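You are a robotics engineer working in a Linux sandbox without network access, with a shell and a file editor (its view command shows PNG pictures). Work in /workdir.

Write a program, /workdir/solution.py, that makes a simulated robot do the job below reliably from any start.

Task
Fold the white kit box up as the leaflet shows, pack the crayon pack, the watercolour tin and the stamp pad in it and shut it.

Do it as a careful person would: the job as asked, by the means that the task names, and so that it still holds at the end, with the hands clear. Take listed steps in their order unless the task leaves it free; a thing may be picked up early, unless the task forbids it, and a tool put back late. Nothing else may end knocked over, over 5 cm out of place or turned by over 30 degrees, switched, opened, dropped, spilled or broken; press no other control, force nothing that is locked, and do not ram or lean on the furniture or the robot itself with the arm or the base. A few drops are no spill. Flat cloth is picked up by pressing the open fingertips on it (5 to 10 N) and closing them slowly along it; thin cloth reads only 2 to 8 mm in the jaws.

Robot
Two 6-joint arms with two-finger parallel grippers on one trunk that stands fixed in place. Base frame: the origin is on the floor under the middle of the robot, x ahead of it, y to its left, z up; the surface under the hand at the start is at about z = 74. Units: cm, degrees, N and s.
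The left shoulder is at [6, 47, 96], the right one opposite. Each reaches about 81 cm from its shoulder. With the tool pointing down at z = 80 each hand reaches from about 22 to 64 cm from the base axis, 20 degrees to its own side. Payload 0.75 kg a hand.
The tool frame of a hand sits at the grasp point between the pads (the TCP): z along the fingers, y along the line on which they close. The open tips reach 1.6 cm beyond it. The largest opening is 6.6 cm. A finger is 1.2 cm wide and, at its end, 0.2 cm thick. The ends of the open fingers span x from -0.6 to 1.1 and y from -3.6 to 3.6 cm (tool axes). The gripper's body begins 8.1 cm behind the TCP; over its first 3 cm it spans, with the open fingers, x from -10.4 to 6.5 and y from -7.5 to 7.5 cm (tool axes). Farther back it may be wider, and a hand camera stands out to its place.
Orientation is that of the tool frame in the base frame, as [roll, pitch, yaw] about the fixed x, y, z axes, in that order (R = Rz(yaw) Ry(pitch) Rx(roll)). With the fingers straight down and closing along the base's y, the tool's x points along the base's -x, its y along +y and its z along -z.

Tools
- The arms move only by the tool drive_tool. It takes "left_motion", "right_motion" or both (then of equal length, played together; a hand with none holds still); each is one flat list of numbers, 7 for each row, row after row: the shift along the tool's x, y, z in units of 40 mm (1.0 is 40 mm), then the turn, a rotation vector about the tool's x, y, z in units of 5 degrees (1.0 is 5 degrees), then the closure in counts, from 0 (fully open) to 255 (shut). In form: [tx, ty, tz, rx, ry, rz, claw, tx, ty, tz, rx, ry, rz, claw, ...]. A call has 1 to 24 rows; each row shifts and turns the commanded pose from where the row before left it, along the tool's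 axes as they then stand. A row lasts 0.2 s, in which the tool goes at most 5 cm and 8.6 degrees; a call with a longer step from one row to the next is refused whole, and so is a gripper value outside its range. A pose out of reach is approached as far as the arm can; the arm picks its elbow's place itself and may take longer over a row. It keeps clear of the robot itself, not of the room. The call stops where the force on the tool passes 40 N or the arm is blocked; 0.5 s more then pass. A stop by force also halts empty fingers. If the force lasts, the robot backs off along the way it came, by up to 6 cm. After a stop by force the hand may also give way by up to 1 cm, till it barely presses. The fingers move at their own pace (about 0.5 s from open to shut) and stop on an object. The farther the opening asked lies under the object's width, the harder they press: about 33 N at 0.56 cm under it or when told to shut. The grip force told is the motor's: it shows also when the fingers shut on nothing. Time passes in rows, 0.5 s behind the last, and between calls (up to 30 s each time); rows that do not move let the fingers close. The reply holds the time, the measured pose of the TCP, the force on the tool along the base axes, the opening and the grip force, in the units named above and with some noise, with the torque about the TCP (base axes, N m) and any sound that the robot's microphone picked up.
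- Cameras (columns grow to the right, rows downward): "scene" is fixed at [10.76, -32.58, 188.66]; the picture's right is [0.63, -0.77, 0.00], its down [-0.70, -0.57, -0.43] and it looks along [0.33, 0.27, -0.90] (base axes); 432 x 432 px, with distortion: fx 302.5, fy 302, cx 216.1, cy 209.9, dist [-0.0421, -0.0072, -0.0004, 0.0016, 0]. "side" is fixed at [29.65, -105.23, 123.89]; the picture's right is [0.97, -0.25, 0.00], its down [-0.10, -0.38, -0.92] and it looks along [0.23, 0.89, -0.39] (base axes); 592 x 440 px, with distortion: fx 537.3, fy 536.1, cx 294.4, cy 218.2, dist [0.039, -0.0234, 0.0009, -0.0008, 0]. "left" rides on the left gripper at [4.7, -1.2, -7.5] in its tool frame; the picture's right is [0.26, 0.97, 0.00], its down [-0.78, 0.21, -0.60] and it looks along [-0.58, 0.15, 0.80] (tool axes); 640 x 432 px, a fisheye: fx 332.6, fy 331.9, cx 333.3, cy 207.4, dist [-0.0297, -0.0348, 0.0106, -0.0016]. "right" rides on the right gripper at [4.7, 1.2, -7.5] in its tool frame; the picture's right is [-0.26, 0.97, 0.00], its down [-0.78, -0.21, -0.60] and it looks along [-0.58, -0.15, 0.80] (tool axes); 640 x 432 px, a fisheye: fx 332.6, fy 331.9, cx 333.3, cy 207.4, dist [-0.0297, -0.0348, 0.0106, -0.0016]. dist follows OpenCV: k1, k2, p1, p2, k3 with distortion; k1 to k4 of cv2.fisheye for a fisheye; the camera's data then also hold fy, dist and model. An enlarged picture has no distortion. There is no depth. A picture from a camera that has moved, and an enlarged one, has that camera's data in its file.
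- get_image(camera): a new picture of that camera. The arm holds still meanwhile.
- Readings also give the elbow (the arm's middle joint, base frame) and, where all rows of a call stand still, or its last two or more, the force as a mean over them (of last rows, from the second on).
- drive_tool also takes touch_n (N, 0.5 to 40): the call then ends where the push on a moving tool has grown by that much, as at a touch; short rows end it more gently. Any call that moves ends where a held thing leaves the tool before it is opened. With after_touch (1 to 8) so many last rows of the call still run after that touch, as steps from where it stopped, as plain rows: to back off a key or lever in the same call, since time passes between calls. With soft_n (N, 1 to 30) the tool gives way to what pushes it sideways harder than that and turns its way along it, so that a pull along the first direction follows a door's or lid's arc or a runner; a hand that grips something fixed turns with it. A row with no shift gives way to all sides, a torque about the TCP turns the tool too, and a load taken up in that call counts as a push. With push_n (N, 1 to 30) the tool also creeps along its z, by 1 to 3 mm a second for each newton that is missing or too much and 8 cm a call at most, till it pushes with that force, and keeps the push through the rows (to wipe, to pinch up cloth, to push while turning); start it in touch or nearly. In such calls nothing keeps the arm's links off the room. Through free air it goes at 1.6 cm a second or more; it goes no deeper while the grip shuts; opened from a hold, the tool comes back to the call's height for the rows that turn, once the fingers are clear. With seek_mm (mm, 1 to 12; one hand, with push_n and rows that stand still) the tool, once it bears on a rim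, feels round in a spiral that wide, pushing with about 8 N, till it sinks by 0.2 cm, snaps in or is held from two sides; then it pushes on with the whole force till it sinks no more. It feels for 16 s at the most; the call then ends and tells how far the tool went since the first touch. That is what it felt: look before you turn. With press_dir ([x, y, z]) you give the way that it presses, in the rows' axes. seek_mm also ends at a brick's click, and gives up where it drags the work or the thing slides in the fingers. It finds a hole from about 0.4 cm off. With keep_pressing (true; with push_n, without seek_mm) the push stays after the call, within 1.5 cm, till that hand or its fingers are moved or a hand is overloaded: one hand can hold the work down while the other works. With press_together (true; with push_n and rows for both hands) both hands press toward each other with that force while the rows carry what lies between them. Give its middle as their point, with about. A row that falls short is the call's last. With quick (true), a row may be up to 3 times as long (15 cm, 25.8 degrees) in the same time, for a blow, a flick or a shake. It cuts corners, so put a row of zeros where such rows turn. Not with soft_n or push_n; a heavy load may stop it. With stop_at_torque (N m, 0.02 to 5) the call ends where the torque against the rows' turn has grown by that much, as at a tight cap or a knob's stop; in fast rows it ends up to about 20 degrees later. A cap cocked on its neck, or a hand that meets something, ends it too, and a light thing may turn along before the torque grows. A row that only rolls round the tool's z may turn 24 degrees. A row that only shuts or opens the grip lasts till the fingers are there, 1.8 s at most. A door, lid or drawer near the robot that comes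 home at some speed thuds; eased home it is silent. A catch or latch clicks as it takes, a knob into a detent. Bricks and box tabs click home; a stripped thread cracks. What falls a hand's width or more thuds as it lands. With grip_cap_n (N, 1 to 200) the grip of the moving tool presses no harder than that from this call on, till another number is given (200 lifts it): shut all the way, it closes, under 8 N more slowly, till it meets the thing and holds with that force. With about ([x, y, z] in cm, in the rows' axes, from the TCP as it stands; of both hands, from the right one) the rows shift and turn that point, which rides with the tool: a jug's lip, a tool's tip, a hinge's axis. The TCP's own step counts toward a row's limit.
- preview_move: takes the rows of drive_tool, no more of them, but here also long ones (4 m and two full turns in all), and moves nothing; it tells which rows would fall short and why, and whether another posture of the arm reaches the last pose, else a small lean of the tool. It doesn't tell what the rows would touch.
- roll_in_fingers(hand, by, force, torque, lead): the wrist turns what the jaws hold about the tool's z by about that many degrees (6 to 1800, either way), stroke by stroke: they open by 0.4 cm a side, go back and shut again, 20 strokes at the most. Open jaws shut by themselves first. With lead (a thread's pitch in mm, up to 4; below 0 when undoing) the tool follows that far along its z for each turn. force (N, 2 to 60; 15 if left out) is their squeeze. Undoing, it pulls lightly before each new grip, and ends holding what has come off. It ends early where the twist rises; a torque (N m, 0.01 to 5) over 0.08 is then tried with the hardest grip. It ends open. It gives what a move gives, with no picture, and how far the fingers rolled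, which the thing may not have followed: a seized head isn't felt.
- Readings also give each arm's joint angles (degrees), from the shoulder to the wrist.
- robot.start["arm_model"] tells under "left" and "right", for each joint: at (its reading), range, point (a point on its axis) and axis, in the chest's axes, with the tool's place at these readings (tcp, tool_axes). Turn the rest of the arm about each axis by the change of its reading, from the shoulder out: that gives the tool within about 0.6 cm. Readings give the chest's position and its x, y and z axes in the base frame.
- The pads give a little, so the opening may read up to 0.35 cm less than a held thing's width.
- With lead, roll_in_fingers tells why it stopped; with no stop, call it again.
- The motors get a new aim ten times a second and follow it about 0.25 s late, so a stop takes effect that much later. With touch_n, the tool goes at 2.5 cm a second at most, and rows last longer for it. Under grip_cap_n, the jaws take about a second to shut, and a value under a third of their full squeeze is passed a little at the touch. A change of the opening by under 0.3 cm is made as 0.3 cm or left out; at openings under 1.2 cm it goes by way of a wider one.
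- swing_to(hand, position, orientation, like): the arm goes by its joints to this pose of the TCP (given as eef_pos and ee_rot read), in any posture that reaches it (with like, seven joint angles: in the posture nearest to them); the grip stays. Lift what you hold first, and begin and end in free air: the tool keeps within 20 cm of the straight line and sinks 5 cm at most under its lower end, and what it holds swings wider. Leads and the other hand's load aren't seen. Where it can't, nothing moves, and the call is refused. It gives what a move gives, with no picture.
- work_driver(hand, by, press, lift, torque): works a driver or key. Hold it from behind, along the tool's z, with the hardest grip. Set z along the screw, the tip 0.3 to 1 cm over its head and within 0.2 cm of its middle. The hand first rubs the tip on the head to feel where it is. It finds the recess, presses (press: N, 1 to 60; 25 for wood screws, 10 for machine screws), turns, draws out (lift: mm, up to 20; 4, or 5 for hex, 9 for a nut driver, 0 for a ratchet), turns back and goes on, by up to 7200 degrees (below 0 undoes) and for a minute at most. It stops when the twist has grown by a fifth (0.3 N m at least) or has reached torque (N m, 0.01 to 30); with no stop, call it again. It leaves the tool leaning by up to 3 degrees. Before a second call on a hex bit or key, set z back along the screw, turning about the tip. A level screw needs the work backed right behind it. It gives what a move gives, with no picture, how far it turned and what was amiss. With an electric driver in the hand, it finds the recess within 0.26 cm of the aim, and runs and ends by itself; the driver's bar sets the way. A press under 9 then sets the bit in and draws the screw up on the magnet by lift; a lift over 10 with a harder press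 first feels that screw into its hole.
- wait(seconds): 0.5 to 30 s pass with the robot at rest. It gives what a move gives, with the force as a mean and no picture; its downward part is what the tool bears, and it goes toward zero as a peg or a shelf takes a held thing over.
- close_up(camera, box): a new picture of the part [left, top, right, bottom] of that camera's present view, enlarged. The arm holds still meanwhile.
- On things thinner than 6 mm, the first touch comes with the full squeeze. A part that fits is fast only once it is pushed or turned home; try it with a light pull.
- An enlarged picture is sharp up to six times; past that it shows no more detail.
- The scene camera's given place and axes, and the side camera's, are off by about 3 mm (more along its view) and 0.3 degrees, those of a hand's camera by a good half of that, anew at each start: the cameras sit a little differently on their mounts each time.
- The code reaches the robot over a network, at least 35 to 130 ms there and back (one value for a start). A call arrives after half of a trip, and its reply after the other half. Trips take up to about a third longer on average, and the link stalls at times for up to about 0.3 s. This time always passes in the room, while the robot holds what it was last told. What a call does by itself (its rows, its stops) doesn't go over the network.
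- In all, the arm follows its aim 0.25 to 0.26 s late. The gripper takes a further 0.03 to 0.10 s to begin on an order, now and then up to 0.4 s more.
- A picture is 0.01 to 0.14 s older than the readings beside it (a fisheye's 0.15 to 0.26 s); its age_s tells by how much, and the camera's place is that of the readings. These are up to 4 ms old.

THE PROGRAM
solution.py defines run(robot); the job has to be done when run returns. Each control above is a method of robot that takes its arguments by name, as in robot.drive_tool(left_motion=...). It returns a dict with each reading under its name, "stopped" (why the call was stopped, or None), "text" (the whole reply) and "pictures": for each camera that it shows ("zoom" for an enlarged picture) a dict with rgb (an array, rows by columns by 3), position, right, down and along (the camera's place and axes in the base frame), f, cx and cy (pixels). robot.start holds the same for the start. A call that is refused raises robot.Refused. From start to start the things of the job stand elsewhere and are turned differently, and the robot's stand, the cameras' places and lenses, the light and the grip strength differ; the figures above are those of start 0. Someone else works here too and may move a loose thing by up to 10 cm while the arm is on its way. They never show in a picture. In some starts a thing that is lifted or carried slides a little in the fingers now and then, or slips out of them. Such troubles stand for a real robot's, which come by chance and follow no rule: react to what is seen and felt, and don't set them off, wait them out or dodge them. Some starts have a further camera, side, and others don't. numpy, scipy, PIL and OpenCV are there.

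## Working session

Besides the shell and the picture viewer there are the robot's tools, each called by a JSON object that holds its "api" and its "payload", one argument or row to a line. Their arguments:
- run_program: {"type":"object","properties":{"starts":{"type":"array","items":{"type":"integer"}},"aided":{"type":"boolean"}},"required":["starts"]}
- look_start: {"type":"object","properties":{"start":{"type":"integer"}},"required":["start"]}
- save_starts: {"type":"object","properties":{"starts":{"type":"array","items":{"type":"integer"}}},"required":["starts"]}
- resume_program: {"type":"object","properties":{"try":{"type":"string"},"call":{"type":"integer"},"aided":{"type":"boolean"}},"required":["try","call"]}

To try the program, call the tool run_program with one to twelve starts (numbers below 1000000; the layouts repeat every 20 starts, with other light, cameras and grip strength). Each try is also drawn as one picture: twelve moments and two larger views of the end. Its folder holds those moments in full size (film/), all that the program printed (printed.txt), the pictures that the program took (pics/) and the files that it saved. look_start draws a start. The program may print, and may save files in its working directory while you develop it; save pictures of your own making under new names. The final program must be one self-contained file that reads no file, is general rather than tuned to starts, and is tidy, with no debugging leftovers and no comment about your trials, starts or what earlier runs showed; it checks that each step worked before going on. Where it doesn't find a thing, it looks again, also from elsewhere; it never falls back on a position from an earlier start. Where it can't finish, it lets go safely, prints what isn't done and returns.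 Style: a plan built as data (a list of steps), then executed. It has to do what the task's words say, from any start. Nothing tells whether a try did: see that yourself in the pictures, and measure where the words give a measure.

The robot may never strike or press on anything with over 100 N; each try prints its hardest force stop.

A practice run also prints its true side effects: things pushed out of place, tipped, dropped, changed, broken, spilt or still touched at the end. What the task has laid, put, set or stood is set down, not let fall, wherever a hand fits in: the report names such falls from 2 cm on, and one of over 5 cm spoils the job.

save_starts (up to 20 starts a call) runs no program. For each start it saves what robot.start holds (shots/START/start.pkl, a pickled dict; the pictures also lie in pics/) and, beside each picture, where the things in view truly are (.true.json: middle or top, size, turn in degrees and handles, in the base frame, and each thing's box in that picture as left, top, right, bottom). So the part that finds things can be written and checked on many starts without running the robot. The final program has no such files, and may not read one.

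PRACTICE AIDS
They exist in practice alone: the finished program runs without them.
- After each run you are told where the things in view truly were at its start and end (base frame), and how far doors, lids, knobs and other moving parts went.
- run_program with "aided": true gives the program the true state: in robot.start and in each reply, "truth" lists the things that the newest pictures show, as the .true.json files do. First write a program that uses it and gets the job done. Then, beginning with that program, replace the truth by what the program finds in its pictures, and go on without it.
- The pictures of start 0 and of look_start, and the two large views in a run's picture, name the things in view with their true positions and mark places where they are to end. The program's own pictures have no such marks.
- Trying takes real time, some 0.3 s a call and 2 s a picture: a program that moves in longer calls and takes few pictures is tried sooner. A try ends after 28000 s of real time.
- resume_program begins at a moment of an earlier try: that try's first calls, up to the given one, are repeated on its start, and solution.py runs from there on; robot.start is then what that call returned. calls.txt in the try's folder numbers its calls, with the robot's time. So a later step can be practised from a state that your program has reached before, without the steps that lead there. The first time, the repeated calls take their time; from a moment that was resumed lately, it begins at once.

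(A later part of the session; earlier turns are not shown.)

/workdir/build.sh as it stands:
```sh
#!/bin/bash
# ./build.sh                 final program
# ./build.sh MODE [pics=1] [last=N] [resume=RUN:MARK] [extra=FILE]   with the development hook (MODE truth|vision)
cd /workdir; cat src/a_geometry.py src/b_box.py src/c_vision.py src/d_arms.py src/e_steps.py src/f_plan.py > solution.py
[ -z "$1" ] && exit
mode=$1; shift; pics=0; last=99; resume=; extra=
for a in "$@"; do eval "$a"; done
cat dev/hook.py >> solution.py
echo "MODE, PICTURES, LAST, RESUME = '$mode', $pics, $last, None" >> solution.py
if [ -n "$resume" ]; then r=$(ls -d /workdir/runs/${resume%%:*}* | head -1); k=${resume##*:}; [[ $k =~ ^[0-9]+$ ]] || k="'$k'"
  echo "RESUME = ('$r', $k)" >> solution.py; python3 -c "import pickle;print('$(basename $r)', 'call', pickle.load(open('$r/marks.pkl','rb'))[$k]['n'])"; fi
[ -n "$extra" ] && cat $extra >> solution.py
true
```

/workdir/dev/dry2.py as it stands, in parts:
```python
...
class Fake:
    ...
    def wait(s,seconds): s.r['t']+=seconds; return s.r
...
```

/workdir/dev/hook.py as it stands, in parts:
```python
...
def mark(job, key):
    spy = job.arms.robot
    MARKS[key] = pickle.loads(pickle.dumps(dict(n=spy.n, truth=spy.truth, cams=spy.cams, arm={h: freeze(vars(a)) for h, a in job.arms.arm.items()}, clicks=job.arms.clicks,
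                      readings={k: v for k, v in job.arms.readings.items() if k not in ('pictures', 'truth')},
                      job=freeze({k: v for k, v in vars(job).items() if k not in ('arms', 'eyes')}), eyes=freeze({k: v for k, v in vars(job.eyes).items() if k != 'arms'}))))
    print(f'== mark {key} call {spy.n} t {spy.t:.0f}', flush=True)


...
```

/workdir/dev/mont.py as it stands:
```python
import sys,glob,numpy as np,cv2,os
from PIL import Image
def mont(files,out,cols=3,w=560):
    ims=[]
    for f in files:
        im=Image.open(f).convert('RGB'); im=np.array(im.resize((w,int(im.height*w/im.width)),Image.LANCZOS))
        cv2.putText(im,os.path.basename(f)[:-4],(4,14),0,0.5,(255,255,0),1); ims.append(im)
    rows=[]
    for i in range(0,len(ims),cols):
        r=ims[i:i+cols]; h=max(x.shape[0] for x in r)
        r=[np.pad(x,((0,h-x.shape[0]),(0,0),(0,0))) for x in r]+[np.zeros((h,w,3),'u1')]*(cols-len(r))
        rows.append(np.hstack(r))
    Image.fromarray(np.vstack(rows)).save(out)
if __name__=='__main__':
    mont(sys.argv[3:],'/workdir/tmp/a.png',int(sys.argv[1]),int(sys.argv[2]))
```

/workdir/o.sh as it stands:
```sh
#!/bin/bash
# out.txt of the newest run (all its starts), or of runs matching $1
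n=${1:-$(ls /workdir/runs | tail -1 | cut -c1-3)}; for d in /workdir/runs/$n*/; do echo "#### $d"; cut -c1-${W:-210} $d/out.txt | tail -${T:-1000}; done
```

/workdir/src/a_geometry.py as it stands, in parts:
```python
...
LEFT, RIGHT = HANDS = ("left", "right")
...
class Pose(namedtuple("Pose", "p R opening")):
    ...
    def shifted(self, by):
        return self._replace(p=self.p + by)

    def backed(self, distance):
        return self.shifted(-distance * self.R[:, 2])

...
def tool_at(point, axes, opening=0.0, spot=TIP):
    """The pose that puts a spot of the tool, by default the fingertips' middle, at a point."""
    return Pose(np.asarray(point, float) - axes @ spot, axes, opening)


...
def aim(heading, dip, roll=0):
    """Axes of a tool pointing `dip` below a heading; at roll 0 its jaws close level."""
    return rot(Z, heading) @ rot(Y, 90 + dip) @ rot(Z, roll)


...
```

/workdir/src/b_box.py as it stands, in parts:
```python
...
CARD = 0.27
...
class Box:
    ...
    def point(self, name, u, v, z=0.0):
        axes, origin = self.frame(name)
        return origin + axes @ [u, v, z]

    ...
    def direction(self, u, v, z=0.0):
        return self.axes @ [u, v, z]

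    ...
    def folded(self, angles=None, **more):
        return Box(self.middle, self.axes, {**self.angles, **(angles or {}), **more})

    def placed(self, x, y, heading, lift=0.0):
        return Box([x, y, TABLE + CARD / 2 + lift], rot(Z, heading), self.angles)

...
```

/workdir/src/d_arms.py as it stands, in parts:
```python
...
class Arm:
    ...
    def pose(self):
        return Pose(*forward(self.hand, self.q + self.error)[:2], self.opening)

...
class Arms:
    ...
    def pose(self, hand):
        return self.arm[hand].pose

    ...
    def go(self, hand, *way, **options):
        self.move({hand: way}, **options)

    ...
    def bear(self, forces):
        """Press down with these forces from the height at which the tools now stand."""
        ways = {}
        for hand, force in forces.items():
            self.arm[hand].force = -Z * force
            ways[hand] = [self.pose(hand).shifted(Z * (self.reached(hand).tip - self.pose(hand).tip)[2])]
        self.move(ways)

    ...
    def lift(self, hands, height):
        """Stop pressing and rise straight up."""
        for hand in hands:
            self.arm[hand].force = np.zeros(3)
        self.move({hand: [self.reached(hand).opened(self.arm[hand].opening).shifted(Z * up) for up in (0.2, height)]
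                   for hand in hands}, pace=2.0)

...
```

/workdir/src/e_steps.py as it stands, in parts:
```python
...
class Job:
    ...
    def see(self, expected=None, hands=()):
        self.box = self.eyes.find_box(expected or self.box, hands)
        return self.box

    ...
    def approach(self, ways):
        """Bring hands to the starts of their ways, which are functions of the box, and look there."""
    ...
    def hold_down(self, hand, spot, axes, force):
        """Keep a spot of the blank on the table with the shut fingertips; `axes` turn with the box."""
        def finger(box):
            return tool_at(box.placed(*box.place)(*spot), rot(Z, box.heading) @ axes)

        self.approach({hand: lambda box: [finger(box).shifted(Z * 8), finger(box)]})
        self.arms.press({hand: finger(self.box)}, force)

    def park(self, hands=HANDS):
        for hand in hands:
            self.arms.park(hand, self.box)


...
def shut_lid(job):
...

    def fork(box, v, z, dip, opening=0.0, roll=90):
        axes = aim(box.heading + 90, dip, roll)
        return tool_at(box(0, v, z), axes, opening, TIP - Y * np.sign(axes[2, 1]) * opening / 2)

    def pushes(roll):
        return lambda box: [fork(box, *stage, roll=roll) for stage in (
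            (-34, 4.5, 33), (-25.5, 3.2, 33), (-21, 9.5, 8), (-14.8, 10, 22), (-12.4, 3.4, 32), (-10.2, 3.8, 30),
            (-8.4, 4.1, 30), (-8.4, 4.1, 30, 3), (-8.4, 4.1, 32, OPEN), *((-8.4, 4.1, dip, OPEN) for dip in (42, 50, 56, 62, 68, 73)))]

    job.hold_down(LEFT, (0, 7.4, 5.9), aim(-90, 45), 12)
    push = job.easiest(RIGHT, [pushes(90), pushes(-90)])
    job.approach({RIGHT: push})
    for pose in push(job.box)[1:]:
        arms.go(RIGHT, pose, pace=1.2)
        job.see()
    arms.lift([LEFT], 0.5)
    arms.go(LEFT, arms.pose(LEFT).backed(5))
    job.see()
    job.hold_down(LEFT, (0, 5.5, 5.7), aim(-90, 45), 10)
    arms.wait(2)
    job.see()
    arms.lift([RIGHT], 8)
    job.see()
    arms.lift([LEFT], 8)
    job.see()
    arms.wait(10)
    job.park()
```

{"api": "resume_program", "payload": {
  "try": "072_start4",
  "call": 497,
  "aided": true
}}

```text
start 4: the program ran to its end; ended at 830 s after 194 calls; force stops 0; side effects: none; picture: runs/073_start4/film.png
truly, at the start (base frame, cm): white kit box middle [39.1, -1.5, 74.1], turned -159.0 degrees; crayon pack middle [36.7, 34.2, 75.4], turned -100.0 degrees; white kit box inside top [39.1, -1.6, 74.3], turned -159.0 degrees; watercolour tin middle [45.7, 32.1, 75.4], turned -105.0 degrees; stamp pad middle [54.6, 29.9, 75.5], turned -99.0 degrees; white kit box right front ear middle [24.0, 4.3, 74.1], turned to -0.0 degrees (shut 90.0, open 0.0); white kit box right side middle [27.8, -5.8, 74.1], turned to 0.0 degrees (shut 90.0, open 0.0); white kit box front wall middle [35.2, 8.6, 74.1], turned to -0.0 degrees (shut 90.0, open 0.0); white kit box wall top middle [34.2, 11.4, 74.1], turned to -0.0 degrees (shut 90.0, open 0.0); white kit box inner wall middle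 [33.1, 14.2, 74.1], turned to -0.0 degrees (shut 90.0, open 0.0); white kit box right back ear middle [31.6, -15.8, 74.1], turned to 0.0 degrees (shut 90.0, open 0.0); white kit box back wall middle [42.9, -11.6, 74.1], turned to -0.0 degrees (shut 90.0, open 0.0); white kit box left front ear middle [46.5, 12.9, 74.1], turned to -0.0 degrees (shut 90.0, open 0.0); white kit box left side middle [50.3, 2.8, 74.1], turned to 0.0 degrees (shut 90.0, open 0.0); goods board middle [45.7, 32.1, 74.3], turned -103.0 degrees; white kit box left back ear middle [54.2, -7.2, 74.1], turned to 0.0 degrees (shut 90.0, open 0.0)
truly, at the end (base frame, cm): white kit box middle [40.9, 16.2, 74.1], turned 176.0 degrees; crayon pack middle [36.8, 34.5, 75.4], turned -99.0 degrees; white kit box inside top [40.9, 16.0, 74.3], turned 176.0 degrees; watercolour tin middle [45.8, 32.6, 75.4], turned -104.0 degrees; stamp pad middle [54.8, 30.6, 75.5], turned -98.0 degrees; white kit box wall top middle [41.5, 24.0, 79.5], turned to 81.1 degrees (shut 90.0, open 0.0); white kit box front wall middle [41.5, 24.4, 76.8], turned to 89.5 degrees (shut 90.0, open 0.0); white kit box inner wall middle [41.4, 23.7, 76.9], turned to 98.0 degrees (shut 90.0, open 0.0); white kit box right side middle [31.5, 16.8, 76.8], turned to 88.6 degrees (shut 90.0, open 0.0); goods board middle [45.8, 32.6, 74.3], turned -102.0 degrees; white kit box right back ear middle [33.8, 8.3, 76.9], turned to 80.4 degrees (shut 90.0, open 0.0); white kit box right lid wing middle [31.5, 2.7, 84.3], turned to 102.1 degrees (shut 90.0, open 0.0); white kit box left side middle [50.4, 15.6, 76.8], turned to 88.7 degrees (shut 90.0, open 0.0); white kit box lid flap middle [39.8, -0.8, 92.0], turned to 63.6 degrees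 (shut 90.0, open 0.0); white kit box lid middle [39.9, 0.4, 83.3], turned to 47.5 degrees (shut 90.0, open 0.0); white kit box back wall middle [40.2, 5.6, 75.1], turned to 21.7 degrees (shut 90.0, open 0.0)
truly, parts that move: white kit box right front ear turns from 90 (shut) to 0 (open) degrees: -0 at the start, -0 to 90.9 on the way, 89.9 at the end; white kit box right side turns from 90 (shut) to 0 (open) degrees: 0 at the start, 0 to 88.7 on the way, 88.6 at the end; white kit box front wall turns from 90 (shut) to 0 (open) degrees: -0 at the start, -0 to 90.6 on the way, 89.5 at the end; white kit box wall top turns from 90 (shut) to 0 (open) degrees: -0 at the start, -0 to 81.2 on the way, 81.1 at the end; white kit box inner wall turns from 90 (shut) to 0 (open) degrees: -0 at the start, -0 to 100.7 on the way, 98 at the end; white kit box right back ear turns from 90 (shut) to 0 (open) degrees: 0 at the start, 0 to 81.7 on the way, 80.4 at the end; white kit box back wall turns from 90 (shut) to 0 (open) degrees: -0 at the start, -0 to 26.5 on the way, 21.7 at the end; white kit box left front ear turns from 90 (shut) to 0 (open) degrees: -0 at the start, -0 to 89.9 on the way, 89.9 at the end
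```

```bash
cd /workdir; ./o.sh
```

```text
#### /workdir/runs/073_start4/
== mark 12 call 497 t 0
== flatten the wings
[504] 652s approach: [42.3  3.4 74.2] th -14 up [0. 0.] front=90 top=78 inner=101 back=10 lid=27 flap=64 near=89 NFE=90 NBE=69 NW=64 far=89 FFE=90 FBE=81 FW=61
[511] 657s take: [42.1  3.7 74.2] th -12 up [0. 0.]  | L [-9.3 -0.   2.9] e[-0.1 -0.  -0.3] F[-3  3  6] w0.19
[518] 666s bring: [41.9  5.  74.1] th 3 up [-0.  0.] 
[522] 672s approach: [41.9  5.  74.1] th 3 up [-0.  0.] 
[531] 681s approach: [41.9  4.8 75.6] th 3 up [-0. 10.]  | L [  0.  -11.3   1. ] e[ 0.  -0.2  0. ] F[ 5 -4 18] w0.0
[539] 693s flatten_wings: [41.8  4.9 75.6] th 3 up [ 0. 10.] lid=-0 NW=172 | L [  0.  -11.3   1. ] e[-0.  -0.1 -0. ] F[ 5 -3 16] w0.0 | R [ -6.1 -21.4   3.5] e[-0.1  0.3 -0.1] F[4 8 9] w0.0
[545] 702s flatten_wings: [41.8  4.9 75.6] th 3 up [ 0. 10.] lid=5 NW=102 | L [ -0.  -11.3   1. ] e[-0.  -0.1  0. ] F[ 4 -2 17] w0.0
[551] 707s approach: [41.8  4.9 75.6] th 3 up [ 0. 10.]  | L [ -0.  -11.3   1. ] e[-0.  -0.1  0. ] F[ 4 -2 17] w0.0
[559] 719s flatten_wings: [41.8  4.9 75.6] th 3 up [ 0. 10.] lid=-0 FW=172 | L [ -0.  -11.3   1. ] e[-0.  -0.1 -0. ] F[ 3 -2 17] w0.0 | R [  6.5 -21.7   3.8] e[ 0.5 -0.   0. ] F[10  3  7] w0.0
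[564] 727s flatten_wings: [41.8  4.9 75.6] th 3 up [-0. 10.] lid=5 FW=102 | L [ -0.  -11.3   1. ] e[-0.  -0.1 -0. ] F[ 3 -1 18] w0.0
[573] 744s carry_out: [41.8  5.  74.1] th 3 up [-0.  0.] lid=7
== mark 13 call 573 t 744
== shut the lid
[577] 749s approach: [41.8  5.  74.1] th 3 up [-0.  0.] 
[586] 759s approach: [41.9  4.9 74.2] th 3 up [ 0. -0.]  | L [-0.   7.5  6. ] e[ 0.  0. -0.] F[ 0 -1 18] w0.0
[592] 763s shut_lid: [41.9  4.9 74.2] th 3 up [-0.  0.] lid=14 | L [-0.   7.5  6. ] e[ 0.  0. -0.] F[ 0 -2 18] w0.0 | R [  0.  -25.6   3.2] e[ 0.  -0.1 -0.1] F[-4 -3  4] w0.0
[597] 765s shut_lid: [41.9  4.9 74.2] th 3 up [ 0. -0.] lid=39 | L [-0.1  7.5  6. ] e[ 0.   0.1 -0. ] F[ 0  0 20] w0.0 | R [  0.1 -21.1   9.1] e[ 0.1 -0.  -0.3] F[-5 -2  3] w0.0
[602] 768s shut_lid: [41.9  4.9 74.2] th 3 up [-0. -1.] lid=74 | L [-0.1  7.5  6. ] e[ 0.   0.1 -0. ] F[ 0  1 20] w0.0 | R [  0.2 -14.9   9.9] e[0.2 0.  0. ] F[-1 -2 -4] w0.0
[607] 771s shut_lid: [41.9  5.  74.1] th 3 up [-0.  0.] lid=89 | L [-0.1  7.5  6. ] e[ 0.   0.1 -0. ] F[ 0  2 19] w0.0 | R [  0.8 -13.8   3. ] e[ 0.8 -1.3 -0.5] F[ -6 -16   6] w0.0
[612] 773s shut_lid: [42.1  5.9 74.1] th 2 up [-0. -0.]  | L [0.  7.1 6.1] e[0.4 0.6 0. ] F[-1 10 21] w0.0 | R [  1.8 -13.9   3.2] e[ 2.  -2.6 -0.6] F[ -6 -25   8] w0.0
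[617] 774s shut_lid: [42.2  6.3 74.1] th 3 up [-0. -0.]  | L [0.  6.9 6.1] e[0.5 0.8 0.1] F[-2 11 24] w0.0 | R [  2.9 -13.7   3.5] e[ 3.3 -4.  -0.6] F[ -5 -32   9] w0.0
[622] 776s shut_lid: [41.5 14.3 74.3] th 3 up [-0. -1.] lid=52 | R [ -0.2 -17.2   4.9] e[ 0.  -0.1 -0.2] F[-1 -2 -5] w3.0
[627] 778s shut_lid: [41.  14.9 75.3] th -0 up [ 0. -8.] lid=58 | L [-0.3 -2.1  2.7] e[-0.7  1.  -1.8] F[2 0 2] w0.0 | R [  1.3 -17.3   3.4] e[ 0.  -0.  -0.1] F[-1 -1 -4] w6.56
[632] 780s shut_lid: [40.6 15.4 75.1] th -3 up [-0. -7.] lid=63 | L [ 0.3 -2.6  2.8] e[-0.8  1.  -1.9] F[ 1 -1  2] w0.0 | R [  2.5 -17.1   3.6] e[-0.  -0.  -0.2] F[ 0 -1 -5] w6.56
[637] 782s shut_lid: [40.7 15.5 74.9] th -3 up [-0. -6.] lid=70 | L [ 0.1 -2.6  2.9] e[-0.8  1.  -2. ] F[0 0 2] w0.0 | R [  2.4 -16.8   4.1] e[0.1 0.  0.3] F[-6 -7 -1] w6.56
[642] 784s shut_lid: [40.9 16.1 74.5] th -4 up [ 0. -2.]  | L [-0.  -3.   3.5] e[-0.8  0.9 -2.1] F[0 0 2] w0.0 | R [  2.2 -17.    4.6] e[-0.2 -0.1 -0.4] F[-7 -9  1] w6.56
[647] 786s shut_lid: [40.9 16.2 74.3] th -4 up [-0. -1.] lid=76 | L [-0.1 -3.   3.8] e[-0.9  0.8 -2.1] F[-1  1  2] w0.0 | R [  2.2 -16.8   5. ] e[-0.1 -0.1 -0.3] F[-6 -8  2] w6.56
[652] 788s shut_lid: [40.9 16.2 74.1] th -4 up [-0.  0.] lid=81 | L [-0.2 -2.9  3.9] e[-0.9  0.8 -2.2] F[-1  0  3] w0.0 | R [  2.2 -16.6   5.1] e[-0.  -0.1 -0.3] F[-5 -7  2] w6.56
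[657] 789s shut_lid: [40.9 16.2 74.1] th -4 up [-0. -0.] lid=85 | L [-0.2 -2.9  3.8] e[-0.9  0.8 -2.2] F[-1  0  2] w0.0 | R [  2.3 -16.5   4.8] e[-0.  -0.2 -0.3] F[ -8 -10   2] w6.56
[662] 792s shut_lid: [40.9 16.2 74.1] th -4 up [-0. -0.]  | R [  2.3 -16.5   4.8] e[-0.  -0.1 -0.3] F[-6 -9  2] w6.56
[667] 794s approach: [40.9 16.2 74.1] th -4 up [-0.  0.]  | R [  2.3 -16.5   4.8] e[-0.  -0.1 -0.3] F[-5 -7  2] w6.56
[676] 802s shut_lid: [40.9 16.2 74.1] th -4 up [-0. -0.]  | L [-0.1  5.6  5.3] e[-0.1  0.1 -0.1] F[ 4  0 17] w0.0 | R [  2.3 -16.4   4.7] e[-0.1 -0.  -0.4] F[-4 -5  1] w6.56
[680] 804s shut_lid: [40.9 16.2 74.1] th -4 up [-0. -0.] lid=77 | L [-0.1  5.6  5.3] e[-0.1  0.1 -0.1] F[ 4  0 18] w0.0 | R [  2.1 -16.4  12.2] e[-0.1  0.  -0.5] F[ 0  1 -5] w6.56
[684] 806s shut_lid: [40.9 16.2 74.1] th -4 up [ 0. -0.]  | R [  2.2 -16.4  12.4] e[-0.1  0.1 -0.3] F[ 0  1 -4] w6.56
[691] 830s carry_out: [40.9 16.2 74.1] th -4 up [-0.  0.] back=22 lid=48
NOT DONE shut the lid
END [40.9 16.2 74.1] th -4 up [-0.  0.] front=90 top=81 inner=98 back=22 lid=48 flap=64 near=89 NFE=90 NBE=80 NW=102 far=89 FFE=90 FBE=81 FW=102 real 325
```

```bash
cd /workdir
python3 - <<'E'
p='src/e_steps.py'; s=open(p).read()
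a=s.index('    def fork(box, v, z'); b=s.index('    job.hold_down(LEFT, (0, 7.4')
s=s[:a]+'''    def pushes(roll):
        def way(box):
            spots = [(box(0, -34, 4.5), 33), (box(0, -25.5, 3.0), 33)]
            spots += [(box.folded(back=back, lid=lid).point("lid", 0, -13.47 - out, -0.3), dip) for back, lid, out, dip in (
                (12, 32, 9.8, 5), (28, 33, 9.8, 5), (45, 33, 9.9, 8), (62, 33, 10, 15), (78, 33, 10.1, 25), (91, 33, 10.2, 32),
                (91, 45, 10.3, 36), (91, 55, 10.4, 40), (91, 63, 10.5, 42), (91, 70, 10.5, 44), (90, 76, 10.5, 45), (90, 82, 10.5, 45))]
            return [tool_at(spot, aim(box.heading + 90, dip, roll)) for spot, dip in spots]
        return way

'''+s[b:]
a=s.index("    job.hold_down(LEFT, (0, 5.5, 5.7)")
s=s[:a]+'''    arms.go(RIGHT, tool_at(job.box(0, 3, 5.9), arms.pose(RIGHT).R), pace=1.0)
    arms.bear({RIGHT: 8})
    arms.wait(3)
    job.see()
    arms.lift([RIGHT], 8)
    job.see()
    arms.wait(10)
    job.park()
'''
open(p,'w').write(s)
E
./build.sh truth resume=073_start4:13 pics=1; time python3 dev/dry2.py 4 | cut -c1-180
```

```text
073_start4 call 573
== shut the lid
   -> [41.8  5.  74.1] th 3 up [-0.  0.] front=90 top=78 inner=101 back=10 lid=7 flap=64 near=89 NFE=90 NBE=69 NW=102 far=89 FFE=90 FBE=81 FW=102 816
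END [41.8  5.  74.1] th 3 up [-0.  0.] front=90 top=78 inner=101 back=10 lid=7 flap=64 near=89 NFE=90 NBE=69 NW=102 far=89 FFE=90 FBE=81 FW=102 real 1

real	0m1.442s
user	0m1.343s
sys	0m0.145s
```

{"api": "resume_program", "payload": {
  "try": "073_start4",
  "call": 573,
  "aided": true
}}

```text
start 4: the program ran to its end; ended at 844 s after 107 calls; force stops 0; side effects: none; picture: runs/074_start4/film.png
truly, at the start (base frame, cm): white kit box middle [39.1, -1.5, 74.1], turned -159.0 degrees; crayon pack middle [36.7, 34.2, 75.4], turned -100.0 degrees; white kit box inside top [39.1, -1.6, 74.3], turned -159.0 degrees; watercolour tin middle [45.7, 32.1, 75.4], turned -105.0 degrees; stamp pad middle [54.6, 29.9, 75.5], turned -99.0 degrees; white kit box right front ear middle [24.0, 4.3, 74.1], turned to -0.0 degrees (shut 90.0, open 0.0); white kit box right side middle [27.8, -5.8, 74.1], turned to 0.0 degrees (shut 90.0, open 0.0); white kit box front wall middle [35.2, 8.6, 74.1], turned to -0.0 degrees (shut 90.0, open 0.0); white kit box wall top middle [34.2, 11.4, 74.1], turned to -0.0 degrees (shut 90.0, open 0.0); white kit box inner wall middle [33.1, 14.2, 74.1], turned to -0.0 degrees (shut 90.0, open 0.0); white kit box right back ear middle [31.6, -15.8, 74.1], turned to 0.0 degrees (shut 90.0, open 0.0); white kit box back wall middle [42.9, -11.6, 74.1], turned to -0.0 degrees (shut 90.0, open 0.0); white kit box left front ear middle [46.5, 12.9, 74.1], turned to -0.0 degrees (shut 90.0, open 0.0); white kit box left side middle [50.3, 2.8, 74.1], turned to 0.0 degrees (shut 90.0, open 0.0); goods board middle [45.7, 32.1, 74.3], turned -103.0 degrees; white kit box left back ear middle [54.2, -7.2, 74.1],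 turned to 0.0 degrees (shut 90.0, open 0.0)
truly, at the end (base frame, cm): white kit box middle [41.4, 5.5, 74.1], turned -177.0 degrees; crayon pack middle [36.7, 34.2, 75.4], turned -100.0 degrees; white kit box inside top [41.4, 5.3, 74.3], turned -177.0 degrees; watercolour tin middle [45.7, 32.1, 75.4], turned -105.0 degrees; stamp pad middle [54.6, 29.9, 75.5], turned -99.0 degrees; white kit box wall top middle [41.0, 13.3, 79.5], turned to 77.8 degrees (shut 90.0, open 0.0); goods board middle [45.7, 32.1, 74.3], turned -103.0 degrees; white kit box right front ear middle [34.5, 12.9, 76.9], turned to 89.9 degrees (shut 90.0, open 0.0); white kit box front wall middle [41.0, 13.7, 76.8], turned to 89.6 degrees (shut 90.0, open 0.0); white kit box inner wall middle [41.0, 12.9, 77.0], turned to 101.2 degrees (shut 90.0, open 0.0); white kit box right side middle [32.0, 5.0, 76.8], turned to 88.5 degrees (shut 90.0, open 0.0); white kit box right lid wing middle [33.4, -3.1, 84.5], turned to 102.1 degrees (shut 90.0, open 0.0); white kit box lid flap middle [41.8, -0.7, 93.5], turned to 34.2 degrees (shut 90.0, open 0.0); white kit box lid middle [42.0, -4.6, 84.8], turned to 68.4 degrees (shut 90.0, open 0.0); white kit box left side middle [50.9, 6.0, 76.8], turned to 88.5 degrees (shut 90.0, open 0.0); white kit box back wall middle [42.0, -4.7, 75.8], turned to 38.3 degrees (shut 90.0, open 0.0)
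truly, parts that move: white kit box right front ear turns from 90 (shut) to 0 (open) degrees: -0 at the start, -0 to 90.7 on the way, 89.9 at the end; white kit box right side turns from 90 (shut) to 0 (open) degrees: 0 at the start, 0 to 88.7 on the way, 88.5 at the end; white kit box front wall turns from 90 (shut) to 0 (open) degrees: -0 at the start, -0 to 90.3 on the way, 89.6 at the end; white kit box wall top turns from 90 (shut) to 0 (open) degrees: -0 at the start, -0 to 78.4 on the way, 77.8 at the end; white kit box inner wall turns from 90 (shut) to 0 (open) degrees: -0 at the start, -0 to 101.2 on the way, 101.2 at the end; white kit box right back ear turns from 90 (shut) to 0 (open) degrees: 0 at the start, 0 to 161.6 on the way, 103.5 at the end; white kit box back wall turns from 90 (shut) to 0 (open) degrees: -0 at the start, -0 to 78.2 on the way, 38.3 at the end; white kit box left front ear turns from 90 (shut) to 0 (open) degrees: -0 at the start, -0 to 90.5 on the way, 89.9 at the end
```

```bash
cd /workdir; ./o.sh
```

```text
#### /workdir/runs/074_start4/
== mark 13 call 573 t 0
== shut the lid
[577] 749s approach: [41.8  5.  74.1] th 3 up [-0.  0.] front=90 top=78 inner=101 back=10 lid=7 flap=64 near=89 NFE=90 NBE=69 NW=102 far=89 FFE=90 FBE=81 FW=102
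[589] 769s approach: [41.9  4.9 74.2] th 3 up [ 0. -0.]  | L [-0.   7.5  6. ] e[ 0.  0. -0.] F[-1  0 20] w0.0
[595] 773s shut_lid: [41.9  4.9 74.2] th 3 up [-0. -0.] lid=13 | L [-0.   7.5  6. ] e[ 0.  0. -0.] F[ 0  1 20] w0.0 | R [  0.1 -25.5   2.9] e[ 0.1  0.  -0.1] F[-5 -2  3] w0.0
[600] 776s shut_lid: [41.9  4.9 74.2] th 3 up [-0. -0.] lid=33 | L [-0.   7.5  6. ] e[ 0.  0. -0.] F[-1  1 19] w0.0 | R [ -0.  -20.7   7.5] e[-0.  -0.1 -0.2] F[-5 -2  5] w0.0
[605] 778s shut_lid: [41.9  4.9 74.3] th 3 up [-0. -1.] lid=56 | L [-0.   7.5  6. ] e[ 0.   0.1 -0. ] F[-2  3 21] w0.0 | R [  0.  -18.1  10.4] e[ 0.  -0.1 -0.1] F[ 4  0 -7] w0.0
[610] 780s shut_lid: [41.9  4.9 74.4] th 3 up [-0. -1.] lid=77 | L [-0.   7.5  6. ] e[ 0.   0.1 -0. ] F[-1  2 22] w0.0 | R [  0.  -14.7  12.8] e[ 0.1 -0.2 -0. ] F[ 0 -2 -5] w0.0
[615] 782s shut_lid: [41.9  4.9 74.5] th 3 up [-0. -2.] back=18 lid=87 NBE=77 | L [-0.   7.5  5.9] e[ 0.1  0.2 -0.1] F[-3  4 25] w0.0 | R [  0.1 -11.   14.1] e[ 0.2 -0.4  0.1] F[ 0 -4 -5] w0.0
[620] 784s shut_lid: [41.9  4.9 74.5] th 3 up [-0. -2.] back=52 lid=69 NBE=116 | L [-0.1  7.5  5.9] e[ 0.   0.2 -0. ] F[-1  3 21] w0.0 | R [-0.1 -6.6 14.4] e[-0.  -0.2  0.2] F[-1 -3 -4] w0.0
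[625] 786s shut_lid: [41.9  4.9 74.4] th 3 up [-0. -2.] back=66 NBE=145 NW=114 FW=113 | L [-0.1  7.6  6. ] e[ 0.   0.2 -0. ] F[-1  0 20] w0.0 | R [-0.1 -3.  13.5] e[-0.  -0.1 -0.2] F[-7 -8  4] w0.0
[630] 788s shut_lid: [42.   4.9 74.4] th 3 up [-0. -2.] back=72 lid=74 NBE=153 NW=118 FW=116 | L [-0.1  7.6  5.9] e[ 0.   0.2 -0. ] F[-1  2 20] w0.0 | R [-0.2 -1.3 12.2] e[-0.1 -0.1 -0.2] F[-7 -8  2] w0.0
[635] 790s shut_lid: [42.   4.9 74.3] th 3 up [-0. -1.] back=76 lid=79 NBE=158 | L [-0.1  7.6  6. ] e[ 0.1  0.2 -0. ] F[ 0  1 19] w0.0 | R [-0.1  0.1 11. ] e[-0.  -0.1 -0.2] F[-7 -8  3] w0.0
[640] 792s shut_lid: [42.   5.  74.1] th 3 up [-0. -0.] back=77 NBE=162 | L [-0.1  7.7  5.9] e[ 0.1  0.2 -0.1] F[ 1  3 17] w0.0 | R [ 0.2  1.  10.5] e[ 0.3 -0.2  0.3] F[ -9 -12   7] w0.0
[645] 793s shut_lid: [42.   5.  74.1] th 3 up [-0.  0.] flap=59 | L [-0.1  8.1  5.5] e[ 0.1  0.6 -0.5] F[-3  9 21] w0.0 | R [ 0.5  1.6 10.1] e[ 0.6 -0.1  1.1] F[-12 -17  13] w0.0
[650] 795s shut_lid: [42.   5.  74.1] th 3 up [-0.  0.] back=65 lid=102 flap=26 NW=110 FW=110 | L [-0.   8.3  5.3] e[ 0.1  0.9 -0.8] F[-4 11 20] w0.0 | R [0.6 1.7 9.6] e[ 0.7 -0.2  1.5] F[ -8 -17  13] w0.0
[655] 796s shut_lid: [42.   5.  74.1] th 3 up [-0.  0.] back=61 lid=109 flap=10 | L [-0.1  8.3  5.3] e[ 0.1  0.8 -0.7] F[-2 10 19] w0.0 | R [0.6 1.8 7.9] e[ 0.7 -0.4  0.8] F[ -6 -12  10] w0.0
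[660] 799s shut_lid: [41.8  5.1 74.1] th 3 up [-0.  0.] flap=26 NW=114 FW=114 | R [0.6 1.9 7.7] e[ 0.5 -0.1  0.6] F[-3 -7  7] w0.0
[666] 805s shut_lid: [41.4  5.9 74.1] th 3 up [-0.  0.] flap=20 NW=126 FW=126 | R [0.5 2.  7.2] e[ 0.2 -0.1 -0.1] F[8 7 8] w0.0
[669] 807s shut_lid: [41.4  6.2 74.1] th 3 up [-0.  0.] lid=89 flap=27 NW=108 FW=108
[680] 844s carry_out: [41.4  5.5 74.1] th 3 up [-0.  0.] lid=68 flap=34 NW=102
NOT DONE shut the lid
END [41.4  5.5 74.1] th 3 up [-0.  0.] front=90 top=78 inner=101 back=63 lid=68 flap=34 near=88 NFE=90 NBE=162 NW=102 far=88 FFE=90 FBE=81 FW=108 real 177
```

```bash
cd /workdir/runs/074_start4; ls v*side* | tr '\n' ' '; python3 /workdir/dev/mont.py 4 470 $(ls v*side* | sed -n '3,14p')
```

```text
v0576_side.png v0587_side.png v0593_side.png v0598_side.png v0603_side.png v0608_side.png v0613_side.png v0618_side.png v0623_side.png v0628_side.png v0633_side.png v0638_side.png v0643_side.png v0648_side.png v0653_side.png v0659_side.png v0665_side.png v0669_side.png v0680_side.png 
```

View /workdir/tmp/a.png

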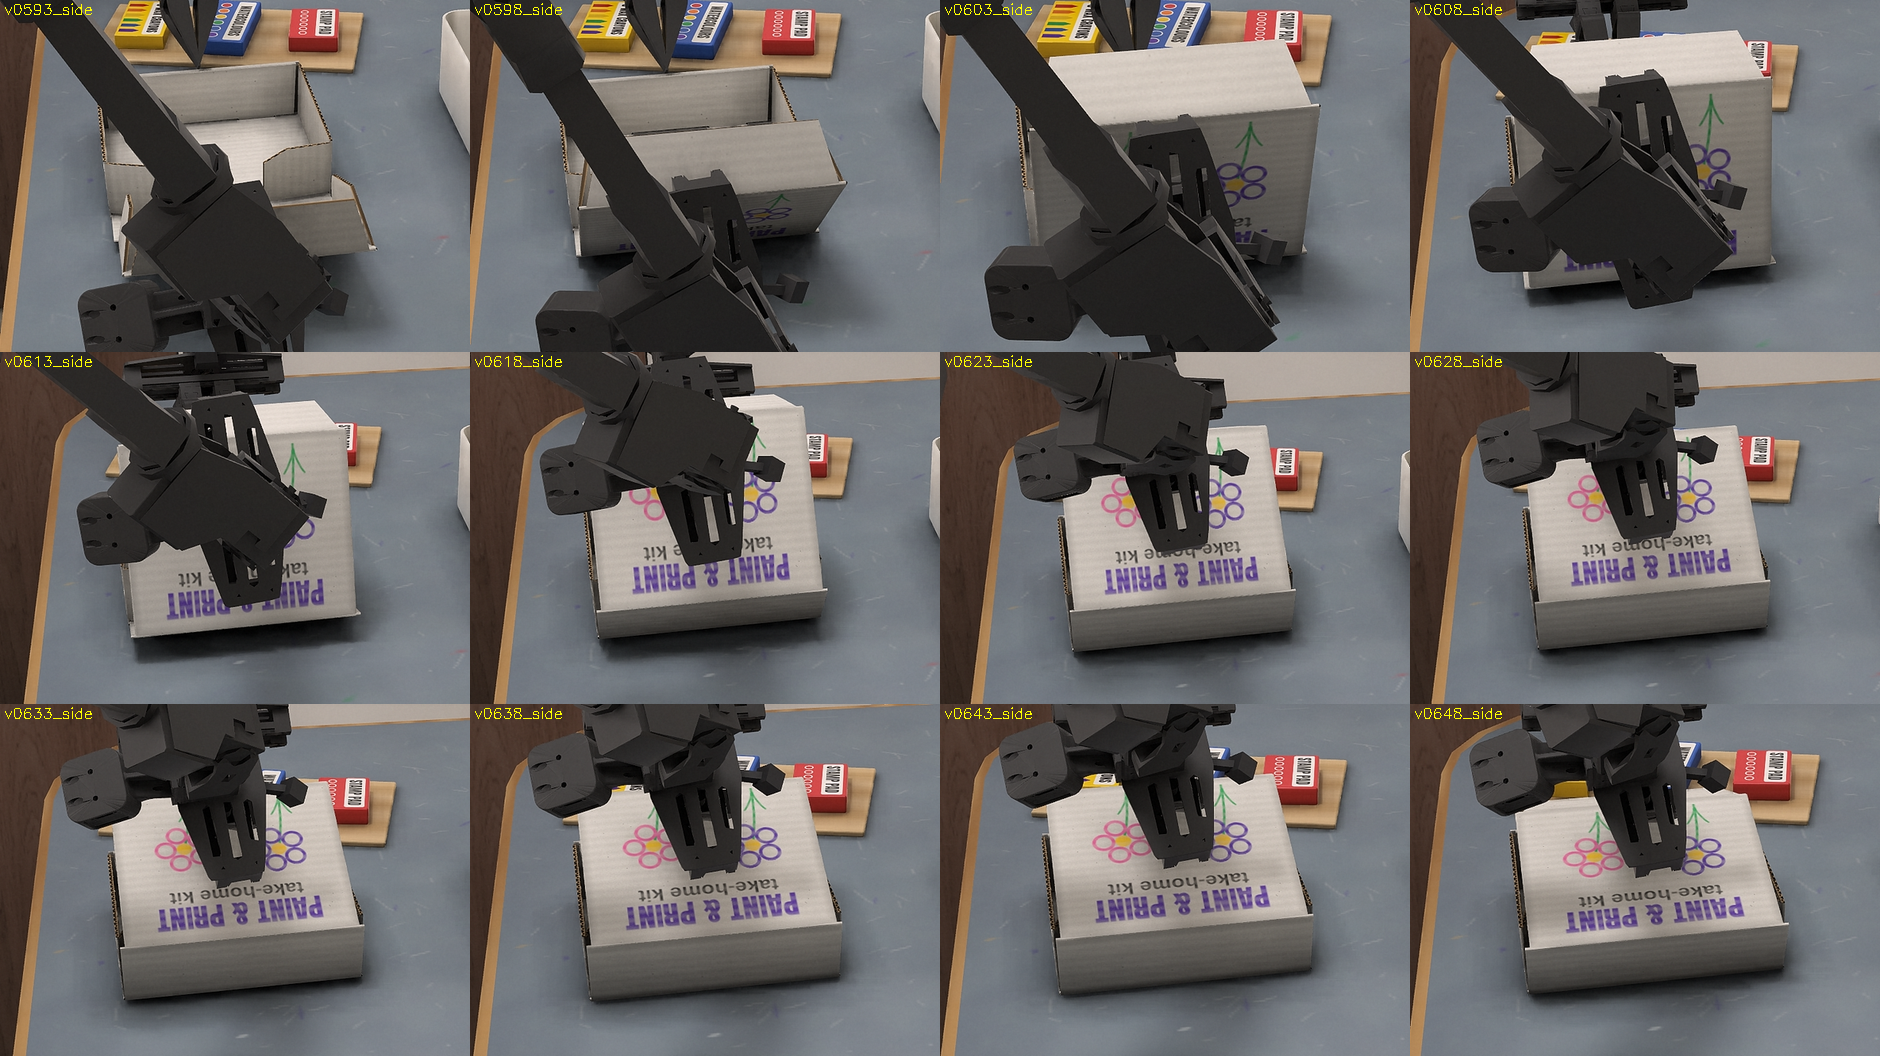

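```bash
cd /workdir
cat > tmp/x1.py <<'E'

def extra(job):
    arms = job.arms
    job.hold_down(LEFT, (0, -11.3, CARD), aim(-90, 55), 12)
    way = lambda box: [tool_at(box.placed(*box.place)(0, v, z), aim(box.heading + 90, 55)) for v, z in ((-33, 8), (-31.8, 5), (-28.8, 4.4), (-27.6, 2.9), (-26.5, 1.9), (-25.8, 1.0))]
    job.approach({RIGHT: way}); w = way(job.box)
    arms.go(RIGHT, *w[1:], pace=1.0); arms.bear({RIGHT: 5}); arms.wait(4); job.see()
    arms.lift([RIGHT], 0.8); arms.go(RIGHT, *w[-2::-1], pace=0.6); arms.lift([LEFT], 9); job.see()
    mark(job, 'flapflat')
    def push(box):
        spots = [(box(0, -34, 4.5), 33), (box(0, -25.5, 3.0), 33)]
        spots += [(box.folded(back=back, lid=lid).point("lid", 0, -13.47 - out, -0.3), dip) for back, lid, out, dip in (
            (12, 32, 9.8, 5), (45, 33, 9.9, 8), (78, 33, 10.1, 25), (91, 33, 10.2, 32), (91, 55, 10.4, 40), (91, 66, 10.5, 44), (90, 76, 10.5, 45), (90, 83, 10.5, 45))]
        return [tool_at(spot, aim(box.heading + 90, dip, 90)) for spot, dip in spots]
    job.hold_down(LEFT, (0, 7.9, 5.9), aim(-90, 45), 12)
    job.approach({RIGHT: push})
    for i, pose in enumerate(push(job.box)[1:]):
        arms.go(RIGHT, pose, pace=1.2)
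        if i > 3: job.see()
    arms.lift([LEFT], 0.5)
    arms.go(LEFT, arms.pose(LEFT).backed(4)); arms.go(LEFT, tool_at(job.box(0, 8.6, 3), aim(job.box.heading - 90, 40)))
    job.see()
    arms.go(RIGHT, tool_at(job.box(0, 2.8, 5.7), arms.pose(RIGHT).R), pace=1.0)
    arms.bear({RIGHT: 8}); arms.wait(2); job.see(); print('clicks', arms.clicks)
    arms.go(RIGHT, arms.pose(RIGHT).shifted(job.box.direction(0, 1.5)), pace=0.5); arms.bear({RIGHT: 15}); arms.wait(4); job.see(); print('clicks', arms.clicks)
    mark(job, 'pressed')
    arms.go(LEFT, arms.pose(LEFT).backed(4))
    arms.lift([RIGHT], 8)
    job.see()
    arms.wait(10)
    job.park(); job.see()
E
./build.sh truth resume=073_start4:13 pics=1 last=13 extra=tmp/x1.py; time python3 dev/dry2.py 4 | cut -c1-180
```

```text
073_start4 call 573
clicks 2
clicks 2
END [41.8  5.  74.1] th 3 up [-0.  0.] front=90 top=78 inner=101 back=10 lid=7 flap=64 near=89 NFE=90 NBE=69 NW=102 far=89 FFE=90 FBE=81 FW=102 real 1

real	0m1.063s
user	0m1.087s
sys	0m0.120s
```

{"api": "resume_program", "payload": {
  "try": "073_start4",
  "call": 573,
  "aided": true
}}

```text
start 4: the program ran to its end; ended at 765 s after 16 calls; force stops 1, the hardest at 45 N; side effects: kit box back is still touched; kit box flap is still touched; picture: runs/075_start4/film.png
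truly, at the start (base frame, cm): white kit box middle [39.1, -1.5, 74.1], turned -159.0 degrees; crayon pack middle [36.7, 34.2, 75.4], turned -100.0 degrees; white kit box inside top [39.1, -1.6, 74.3], turned -159.0 degrees; watercolour tin middle [45.7, 32.1, 75.4], turned -105.0 degrees; stamp pad middle [54.6, 29.9, 75.5], turned -99.0 degrees; white kit box right front ear middle [24.0, 4.3, 74.1], turned to -0.0 degrees (shut 90.0, open 0.0); white kit box right side middle [27.8, -5.8, 74.1], turned to 0.0 degrees (shut 90.0, open 0.0); white kit box front wall middle [35.2, 8.6, 74.1], turned to -0.0 degrees (shut 90.0, open 0.0); white kit box wall top middle [34.2, 11.4, 74.1], turned to -0.0 degrees (shut 90.0, open 0.0); white kit box inner wall middle [33.1, 14.2, 74.1], turned to -0.0 degrees (shut 90.0, open 0.0); white kit box right back ear middle [31.6, -15.8, 74.1], turned to 0.0 degrees (shut 90.0, open 0.0); white kit box back wall middle [42.9, -11.6, 74.1], turned to -0.0 degrees (shut 90.0, open 0.0); white kit box left front ear middle [46.5, 12.9, 74.1], turned to -0.0 degrees (shut 90.0, open 0.0); white kit box left side middle [50.3, 2.8, 74.1], turned to 0.0 degrees (shut 90.0, open 0.0); goods board middle [45.7, 32.1, 74.3], turned -103.0 degrees; white kit box left back ear middle [54.2, -7.2, 74.1], turned to 0.0 degrees (shut 90.0, open 0.0)
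truly, at the end (base frame, cm): white kit box middle [41.3, 5.4, 75.6], turned -174.0 degrees; crayon pack middle [36.7, 34.2, 75.4], turned -100.0 degrees; white kit box inside top [41.4, 5.2, 75.7], turned -174.0 degrees; watercolour tin middle [45.7, 32.1, 75.4], turned -105.0 degrees; stamp pad middle [54.6, 29.9, 75.5], turned -99.0 degrees; white kit box lid flap middle [44.5, -23.5, 77.6], turned to 71.9 degrees (shut 90.0, open 0.0); white kit box back wall middle [42.5, -5.2, 74.1], turned to 9.9 degrees (shut 90.0, open 0.0); white kit box right back ear middle [35.7, -4.5, 76.7], turned to 69.1 degrees (shut 90.0, open 0.0); white kit box left back ear middle [48.8, -2.4, 76.8], turned to 81.2 degrees (shut 90.0, open 0.0); white kit box lid middle [43.7, -15.4, 74.8], turned to 4.9 degrees (shut 90.0, open 0.0); white kit box right lid wing middle [35.2, -16.5, 76.8], turned to 102.2 degrees (shut 90.0, open 0.0); white kit box left lid wing middle [52.1, -14.6, 76.8], turned to 102.2 degrees (shut 90.0, open 0.0); white kit box right side middle [32.0, 3.9, 78.2], turned to 88.6 degrees (shut 90.0, open 0.0); white kit box left side middle [50.8, 6.0, 78.2], turned to 88.6 degrees (shut 90.0, open 0.0); white kit box inner wall middle [40.6, 12.3, 79.6], turned to 100.7 degrees (shut 90.0, open 0.0); white kit box wall top middle [40.6, 12.2, 82.2], turned to 78.4 degrees (shut 90.0, open 0.0)
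truly, parts that move: white kit box right front ear turns from 90 (shut) to 0 (open) degrees: -0 at the start, -0 to 89.9 on the way, 89.9 at the end; white kit box right side turns from 90 (shut) to 0 (open) degrees: 0 at the start, 0 to 88.6 on the way, 88.6 at the end; white kit box front wall turns from 90 (shut) to 0 (open) degrees: -0 at the start, -0 to 89.6 on the way, 89.6 at the end; white kit box wall top turns from 90 (shut) to 0 (open) degrees: -0 at the start, -0 to 78.4 on the way, 78.4 at the end; white kit box inner wall turns from 90 (shut) to 0 (open) degrees: -0 at the start, -0 to 100.7 on the way, 100.7 at the end; white kit box right back ear turns from 90 (shut) to 0 (open) degrees: 0 at the start, 0 to 69.1 on the way, 69.1 at the end; white kit box back wall turns from 90 (shut) to 0 (open) degrees: -0 at the start, -0 to 10 on the way, 9.9 at the end; white kit box left front ear turns from 90 (shut) to 0 (open) degrees: -0 at the start, -0 to 89.8 on the way, 89.8 at the end
```

```bash
cd /workdir; ./o.sh
```

```text
#### /workdir/runs/075_start4/
[577] 749s approach: [41.8  5.  74.1] th 3 up [-0. -0.] front=90 top=78 inner=101 back=10 lid=7 flap=64 near=89 NFE=90 NBE=69 NW=102 far=89 FFE=90 FBE=81 FW=102
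[586] 759s approach: [41.9  4.9 75.6] th 3 up [ 0. 10.]  | L [ -0.2 -11.5   1.1] e[-0.1 -0.3  0. ] F[ 6 -7 17] w0.0
  [589] TXT stopped in row 1 (right hand): the force on the tool passed its limit at 45 N (the readings are from after the stop); the commanded pose is now the measured one
Traceback (most recent call last):
  File "solution.py", line 1323, in extra
    arms.go(RIGHT, *w[1:], pace=1.0); arms.bear({RIGHT: 5}); arms.wait(4); job.see()
                                      ~~~~~~~~~^^^^^^^^^^^^
  File "solution.py", line 528, in bear
    self.move(ways)
    ~~~~~~~~~^^^^^^
  File "solution.py", line 504, in move
    self.play(tracks, **options)
    ~~~~~~~~~^^^^^^^^^^^^^^^^^^^
  File "solution.py", line 475, in play
    raise Setback(stopped.split("(the readings")[0])
<run_path>.Setback: stopped in row 1 (right hand): the force on the tool passed its limit at 45 N 
    {'hand': 'right'} 
```

```bash
cd /workdir; sed -i 's/job.hold_down(LEFT, (0, -11.3, CARD), aim(-90, 55), 12)/job.hold_down(LEFT, (0, -16.5, CARD), aim(-90, 54), 12)/; s/((-33, 8), (-31.8, 5), (-28.8, 4.4), (-27.6, 2.9), (-26.5, 1.9), (-25.8, 1.0))/((-33, 8), (-32, 3.6), (-29.0, 3.4), (-27.6, 2.9), (-26.5, 1.9), (-25.8, 1.0))/' tmp/x1.py; ./build.sh truth resume=073_start4:13 pics=1 last=13 extra=tmp/x1.py; time python3 dev/dry2.py 4 | cut -c1-180
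```

```text
073_start4 call 573
  CLOSE ['press', 'hold_down'] {'left ease': np.float64(-0.1)}
  CLOSE ['press', 'hold_down'] {'left ease': np.float64(-0.3)}
  CLOSE ['bear', 'press'] {'left ease': np.float64(-0.3)}
  CLOSE ['lift', 'extra'] {'left ease': np.float64(-0.3)}
clicks 2
clicks 2
END [41.8  5.  74.1] th 3 up [-0.  0.] front=90 top=78 inner=101 back=10 lid=7 flap=64 near=89 NFE=90 NBE=69 NW=102 far=89 FFE=90 FBE=81 FW=102 real 1

real	0m1.033s
user	0m1.156s
sys	0m0.056s
```

{"api": "resume_program", "payload": {
  "try": "073_start4",
  "call": 573,
  "aided": true
}}

```text
start 4: the program ran to its end; ended at 858 s after 102 calls; force stops 0; side effects: none; picture: runs/076_start4/film.png
truly, at the start (base frame, cm): white kit box middle [39.1, -1.5, 74.1], turned -159.0 degrees; crayon pack middle [36.7, 34.2, 75.4], turned -100.0 degrees; white kit box inside top [39.1, -1.6, 74.3], turned -159.0 degrees; watercolour tin middle [45.7, 32.1, 75.4], turned -105.0 degrees; stamp pad middle [54.6, 29.9, 75.5], turned -99.0 degrees; white kit box right front ear middle [24.0, 4.3, 74.1], turned to -0.0 degrees (shut 90.0, open 0.0); white kit box right side middle [27.8, -5.8, 74.1], turned to 0.0 degrees (shut 90.0, open 0.0); white kit box front wall middle [35.2, 8.6, 74.1], turned to -0.0 degrees (shut 90.0, open 0.0); white kit box wall top middle [34.2, 11.4, 74.1], turned to -0.0 degrees (shut 90.0, open 0.0); white kit box inner wall middle [33.1, 14.2, 74.1], turned to -0.0 degrees (shut 90.0, open 0.0); white kit box right back ear middle [31.6, -15.8, 74.1], turned to 0.0 degrees (shut 90.0, open 0.0); white kit box back wall middle [42.9, -11.6, 74.1], turned to -0.0 degrees (shut 90.0, open 0.0); white kit box left front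 ear middle [46.5, 12.9, 74.1], turned to -0.0 degrees (shut 90.0, open 0.0); white kit box left side middle [50.3, 2.8, 74.1], turned to 0.0 degrees (shut 90.0, open 0.0); goods board middle [45.7, 32.1, 74.3], turned -103.0 degrees; white kit box left back ear middle [54.2, -7.2, 74.1], turned to 0.0 degrees (shut 90.0, open 0.0)
truly, at the end (base frame, cm): white kit box middle [42.3, 2.0, 74.1], turned -177.0 degrees; crayon pack middle [36.7, 34.2, 75.4], turned -100.0 degrees; white kit box inside top [42.3, 1.9, 74.3], turned -177.0 degrees; watercolour tin middle [45.7, 32.1, 75.4], turned -105.0 degrees; stamp pad middle [54.6, 29.9, 75.5], turned -99.0 degrees; goods board middle [45.7, 32.1, 74.3], turned -103.0 degrees; white kit box wall top middle [41.8, 9.9, 79.5], turned to 74.4 degrees (shut 90.0, open 0.0); white kit box right front ear middle [35.3, 9.5, 76.9], turned to 89.9 degrees (shut 90.0, open 0.0); white kit box right lid wing middle [34.2, -6.0, 85.3], turned to 102.1 degrees (shut 90.0, open 0.0); white kit box front wall middle [41.8, 10.2, 76.8], turned to 89.7 degrees (shut 90.0, open 0.0); white kit box inner wall middle [41.9, 9.5, 77.0], turned to 104.6 degrees (shut 90.0, open 0.0); white kit box lid middle [42.8, -7.6, 85.5], turned to 56.8 degrees (shut 90.0, open 0.0); white kit box lid flap middle [42.6, -3.6, 91.9], turned to 101.4 degrees (shut 90.0, open 0.0); white kit box right side middle [32.8, 1.5, 76.8], turned to 88.3 degrees (shut 90.0, open 0.0); white kit box right back ear middle [36.0, -5.4, 76.9], turned to 103.5 degrees (shut 90.0, open 0.0); white kit box back wall middle [42.8, -7.9, 76.2], turned to 48.6 degrees (shut 90.0, open 0.0)
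truly, parts that move: white kit box right front ear turns from 90 (shut) to 0 (open) degrees: -0 at the start, -0 to 90.8 on the way, 89.9 at the end; white kit box right side turns from 90 (shut) to 0 (open) degrees: 0 at the start, 0 to 88.6 on the way, 88.3 at the end; white kit box front wall turns from 90 (shut) to 0 (open) degrees: -0 at the start, -0 to 90.5 on the way, 89.7 at the end; white kit box wall top turns from 90 (shut) to 0 (open) degrees: -0 at the start, -0 to 78.4 on the way, 74.4 at the end; white kit box inner wall turns from 90 (shut) to 0 (open) degrees: -0 at the start, -0 to 104.6 on the way, 104.6 at the end; white kit box right back ear turns from 90 (shut) to 0 (open) degrees: 0 at the start, 0 to 159.1 on the way, 103.5 at the end; white kit box back wall turns from 90 (shut) to 0 (open) degrees: -0 at the start, -0 to 86.8 on the way, 48.6 at the end; white kit box left front ear turns from 90 (shut) to 0 (open) degrees: -0 at the start, -0 to 90.8 on the way, 90 at the end
```

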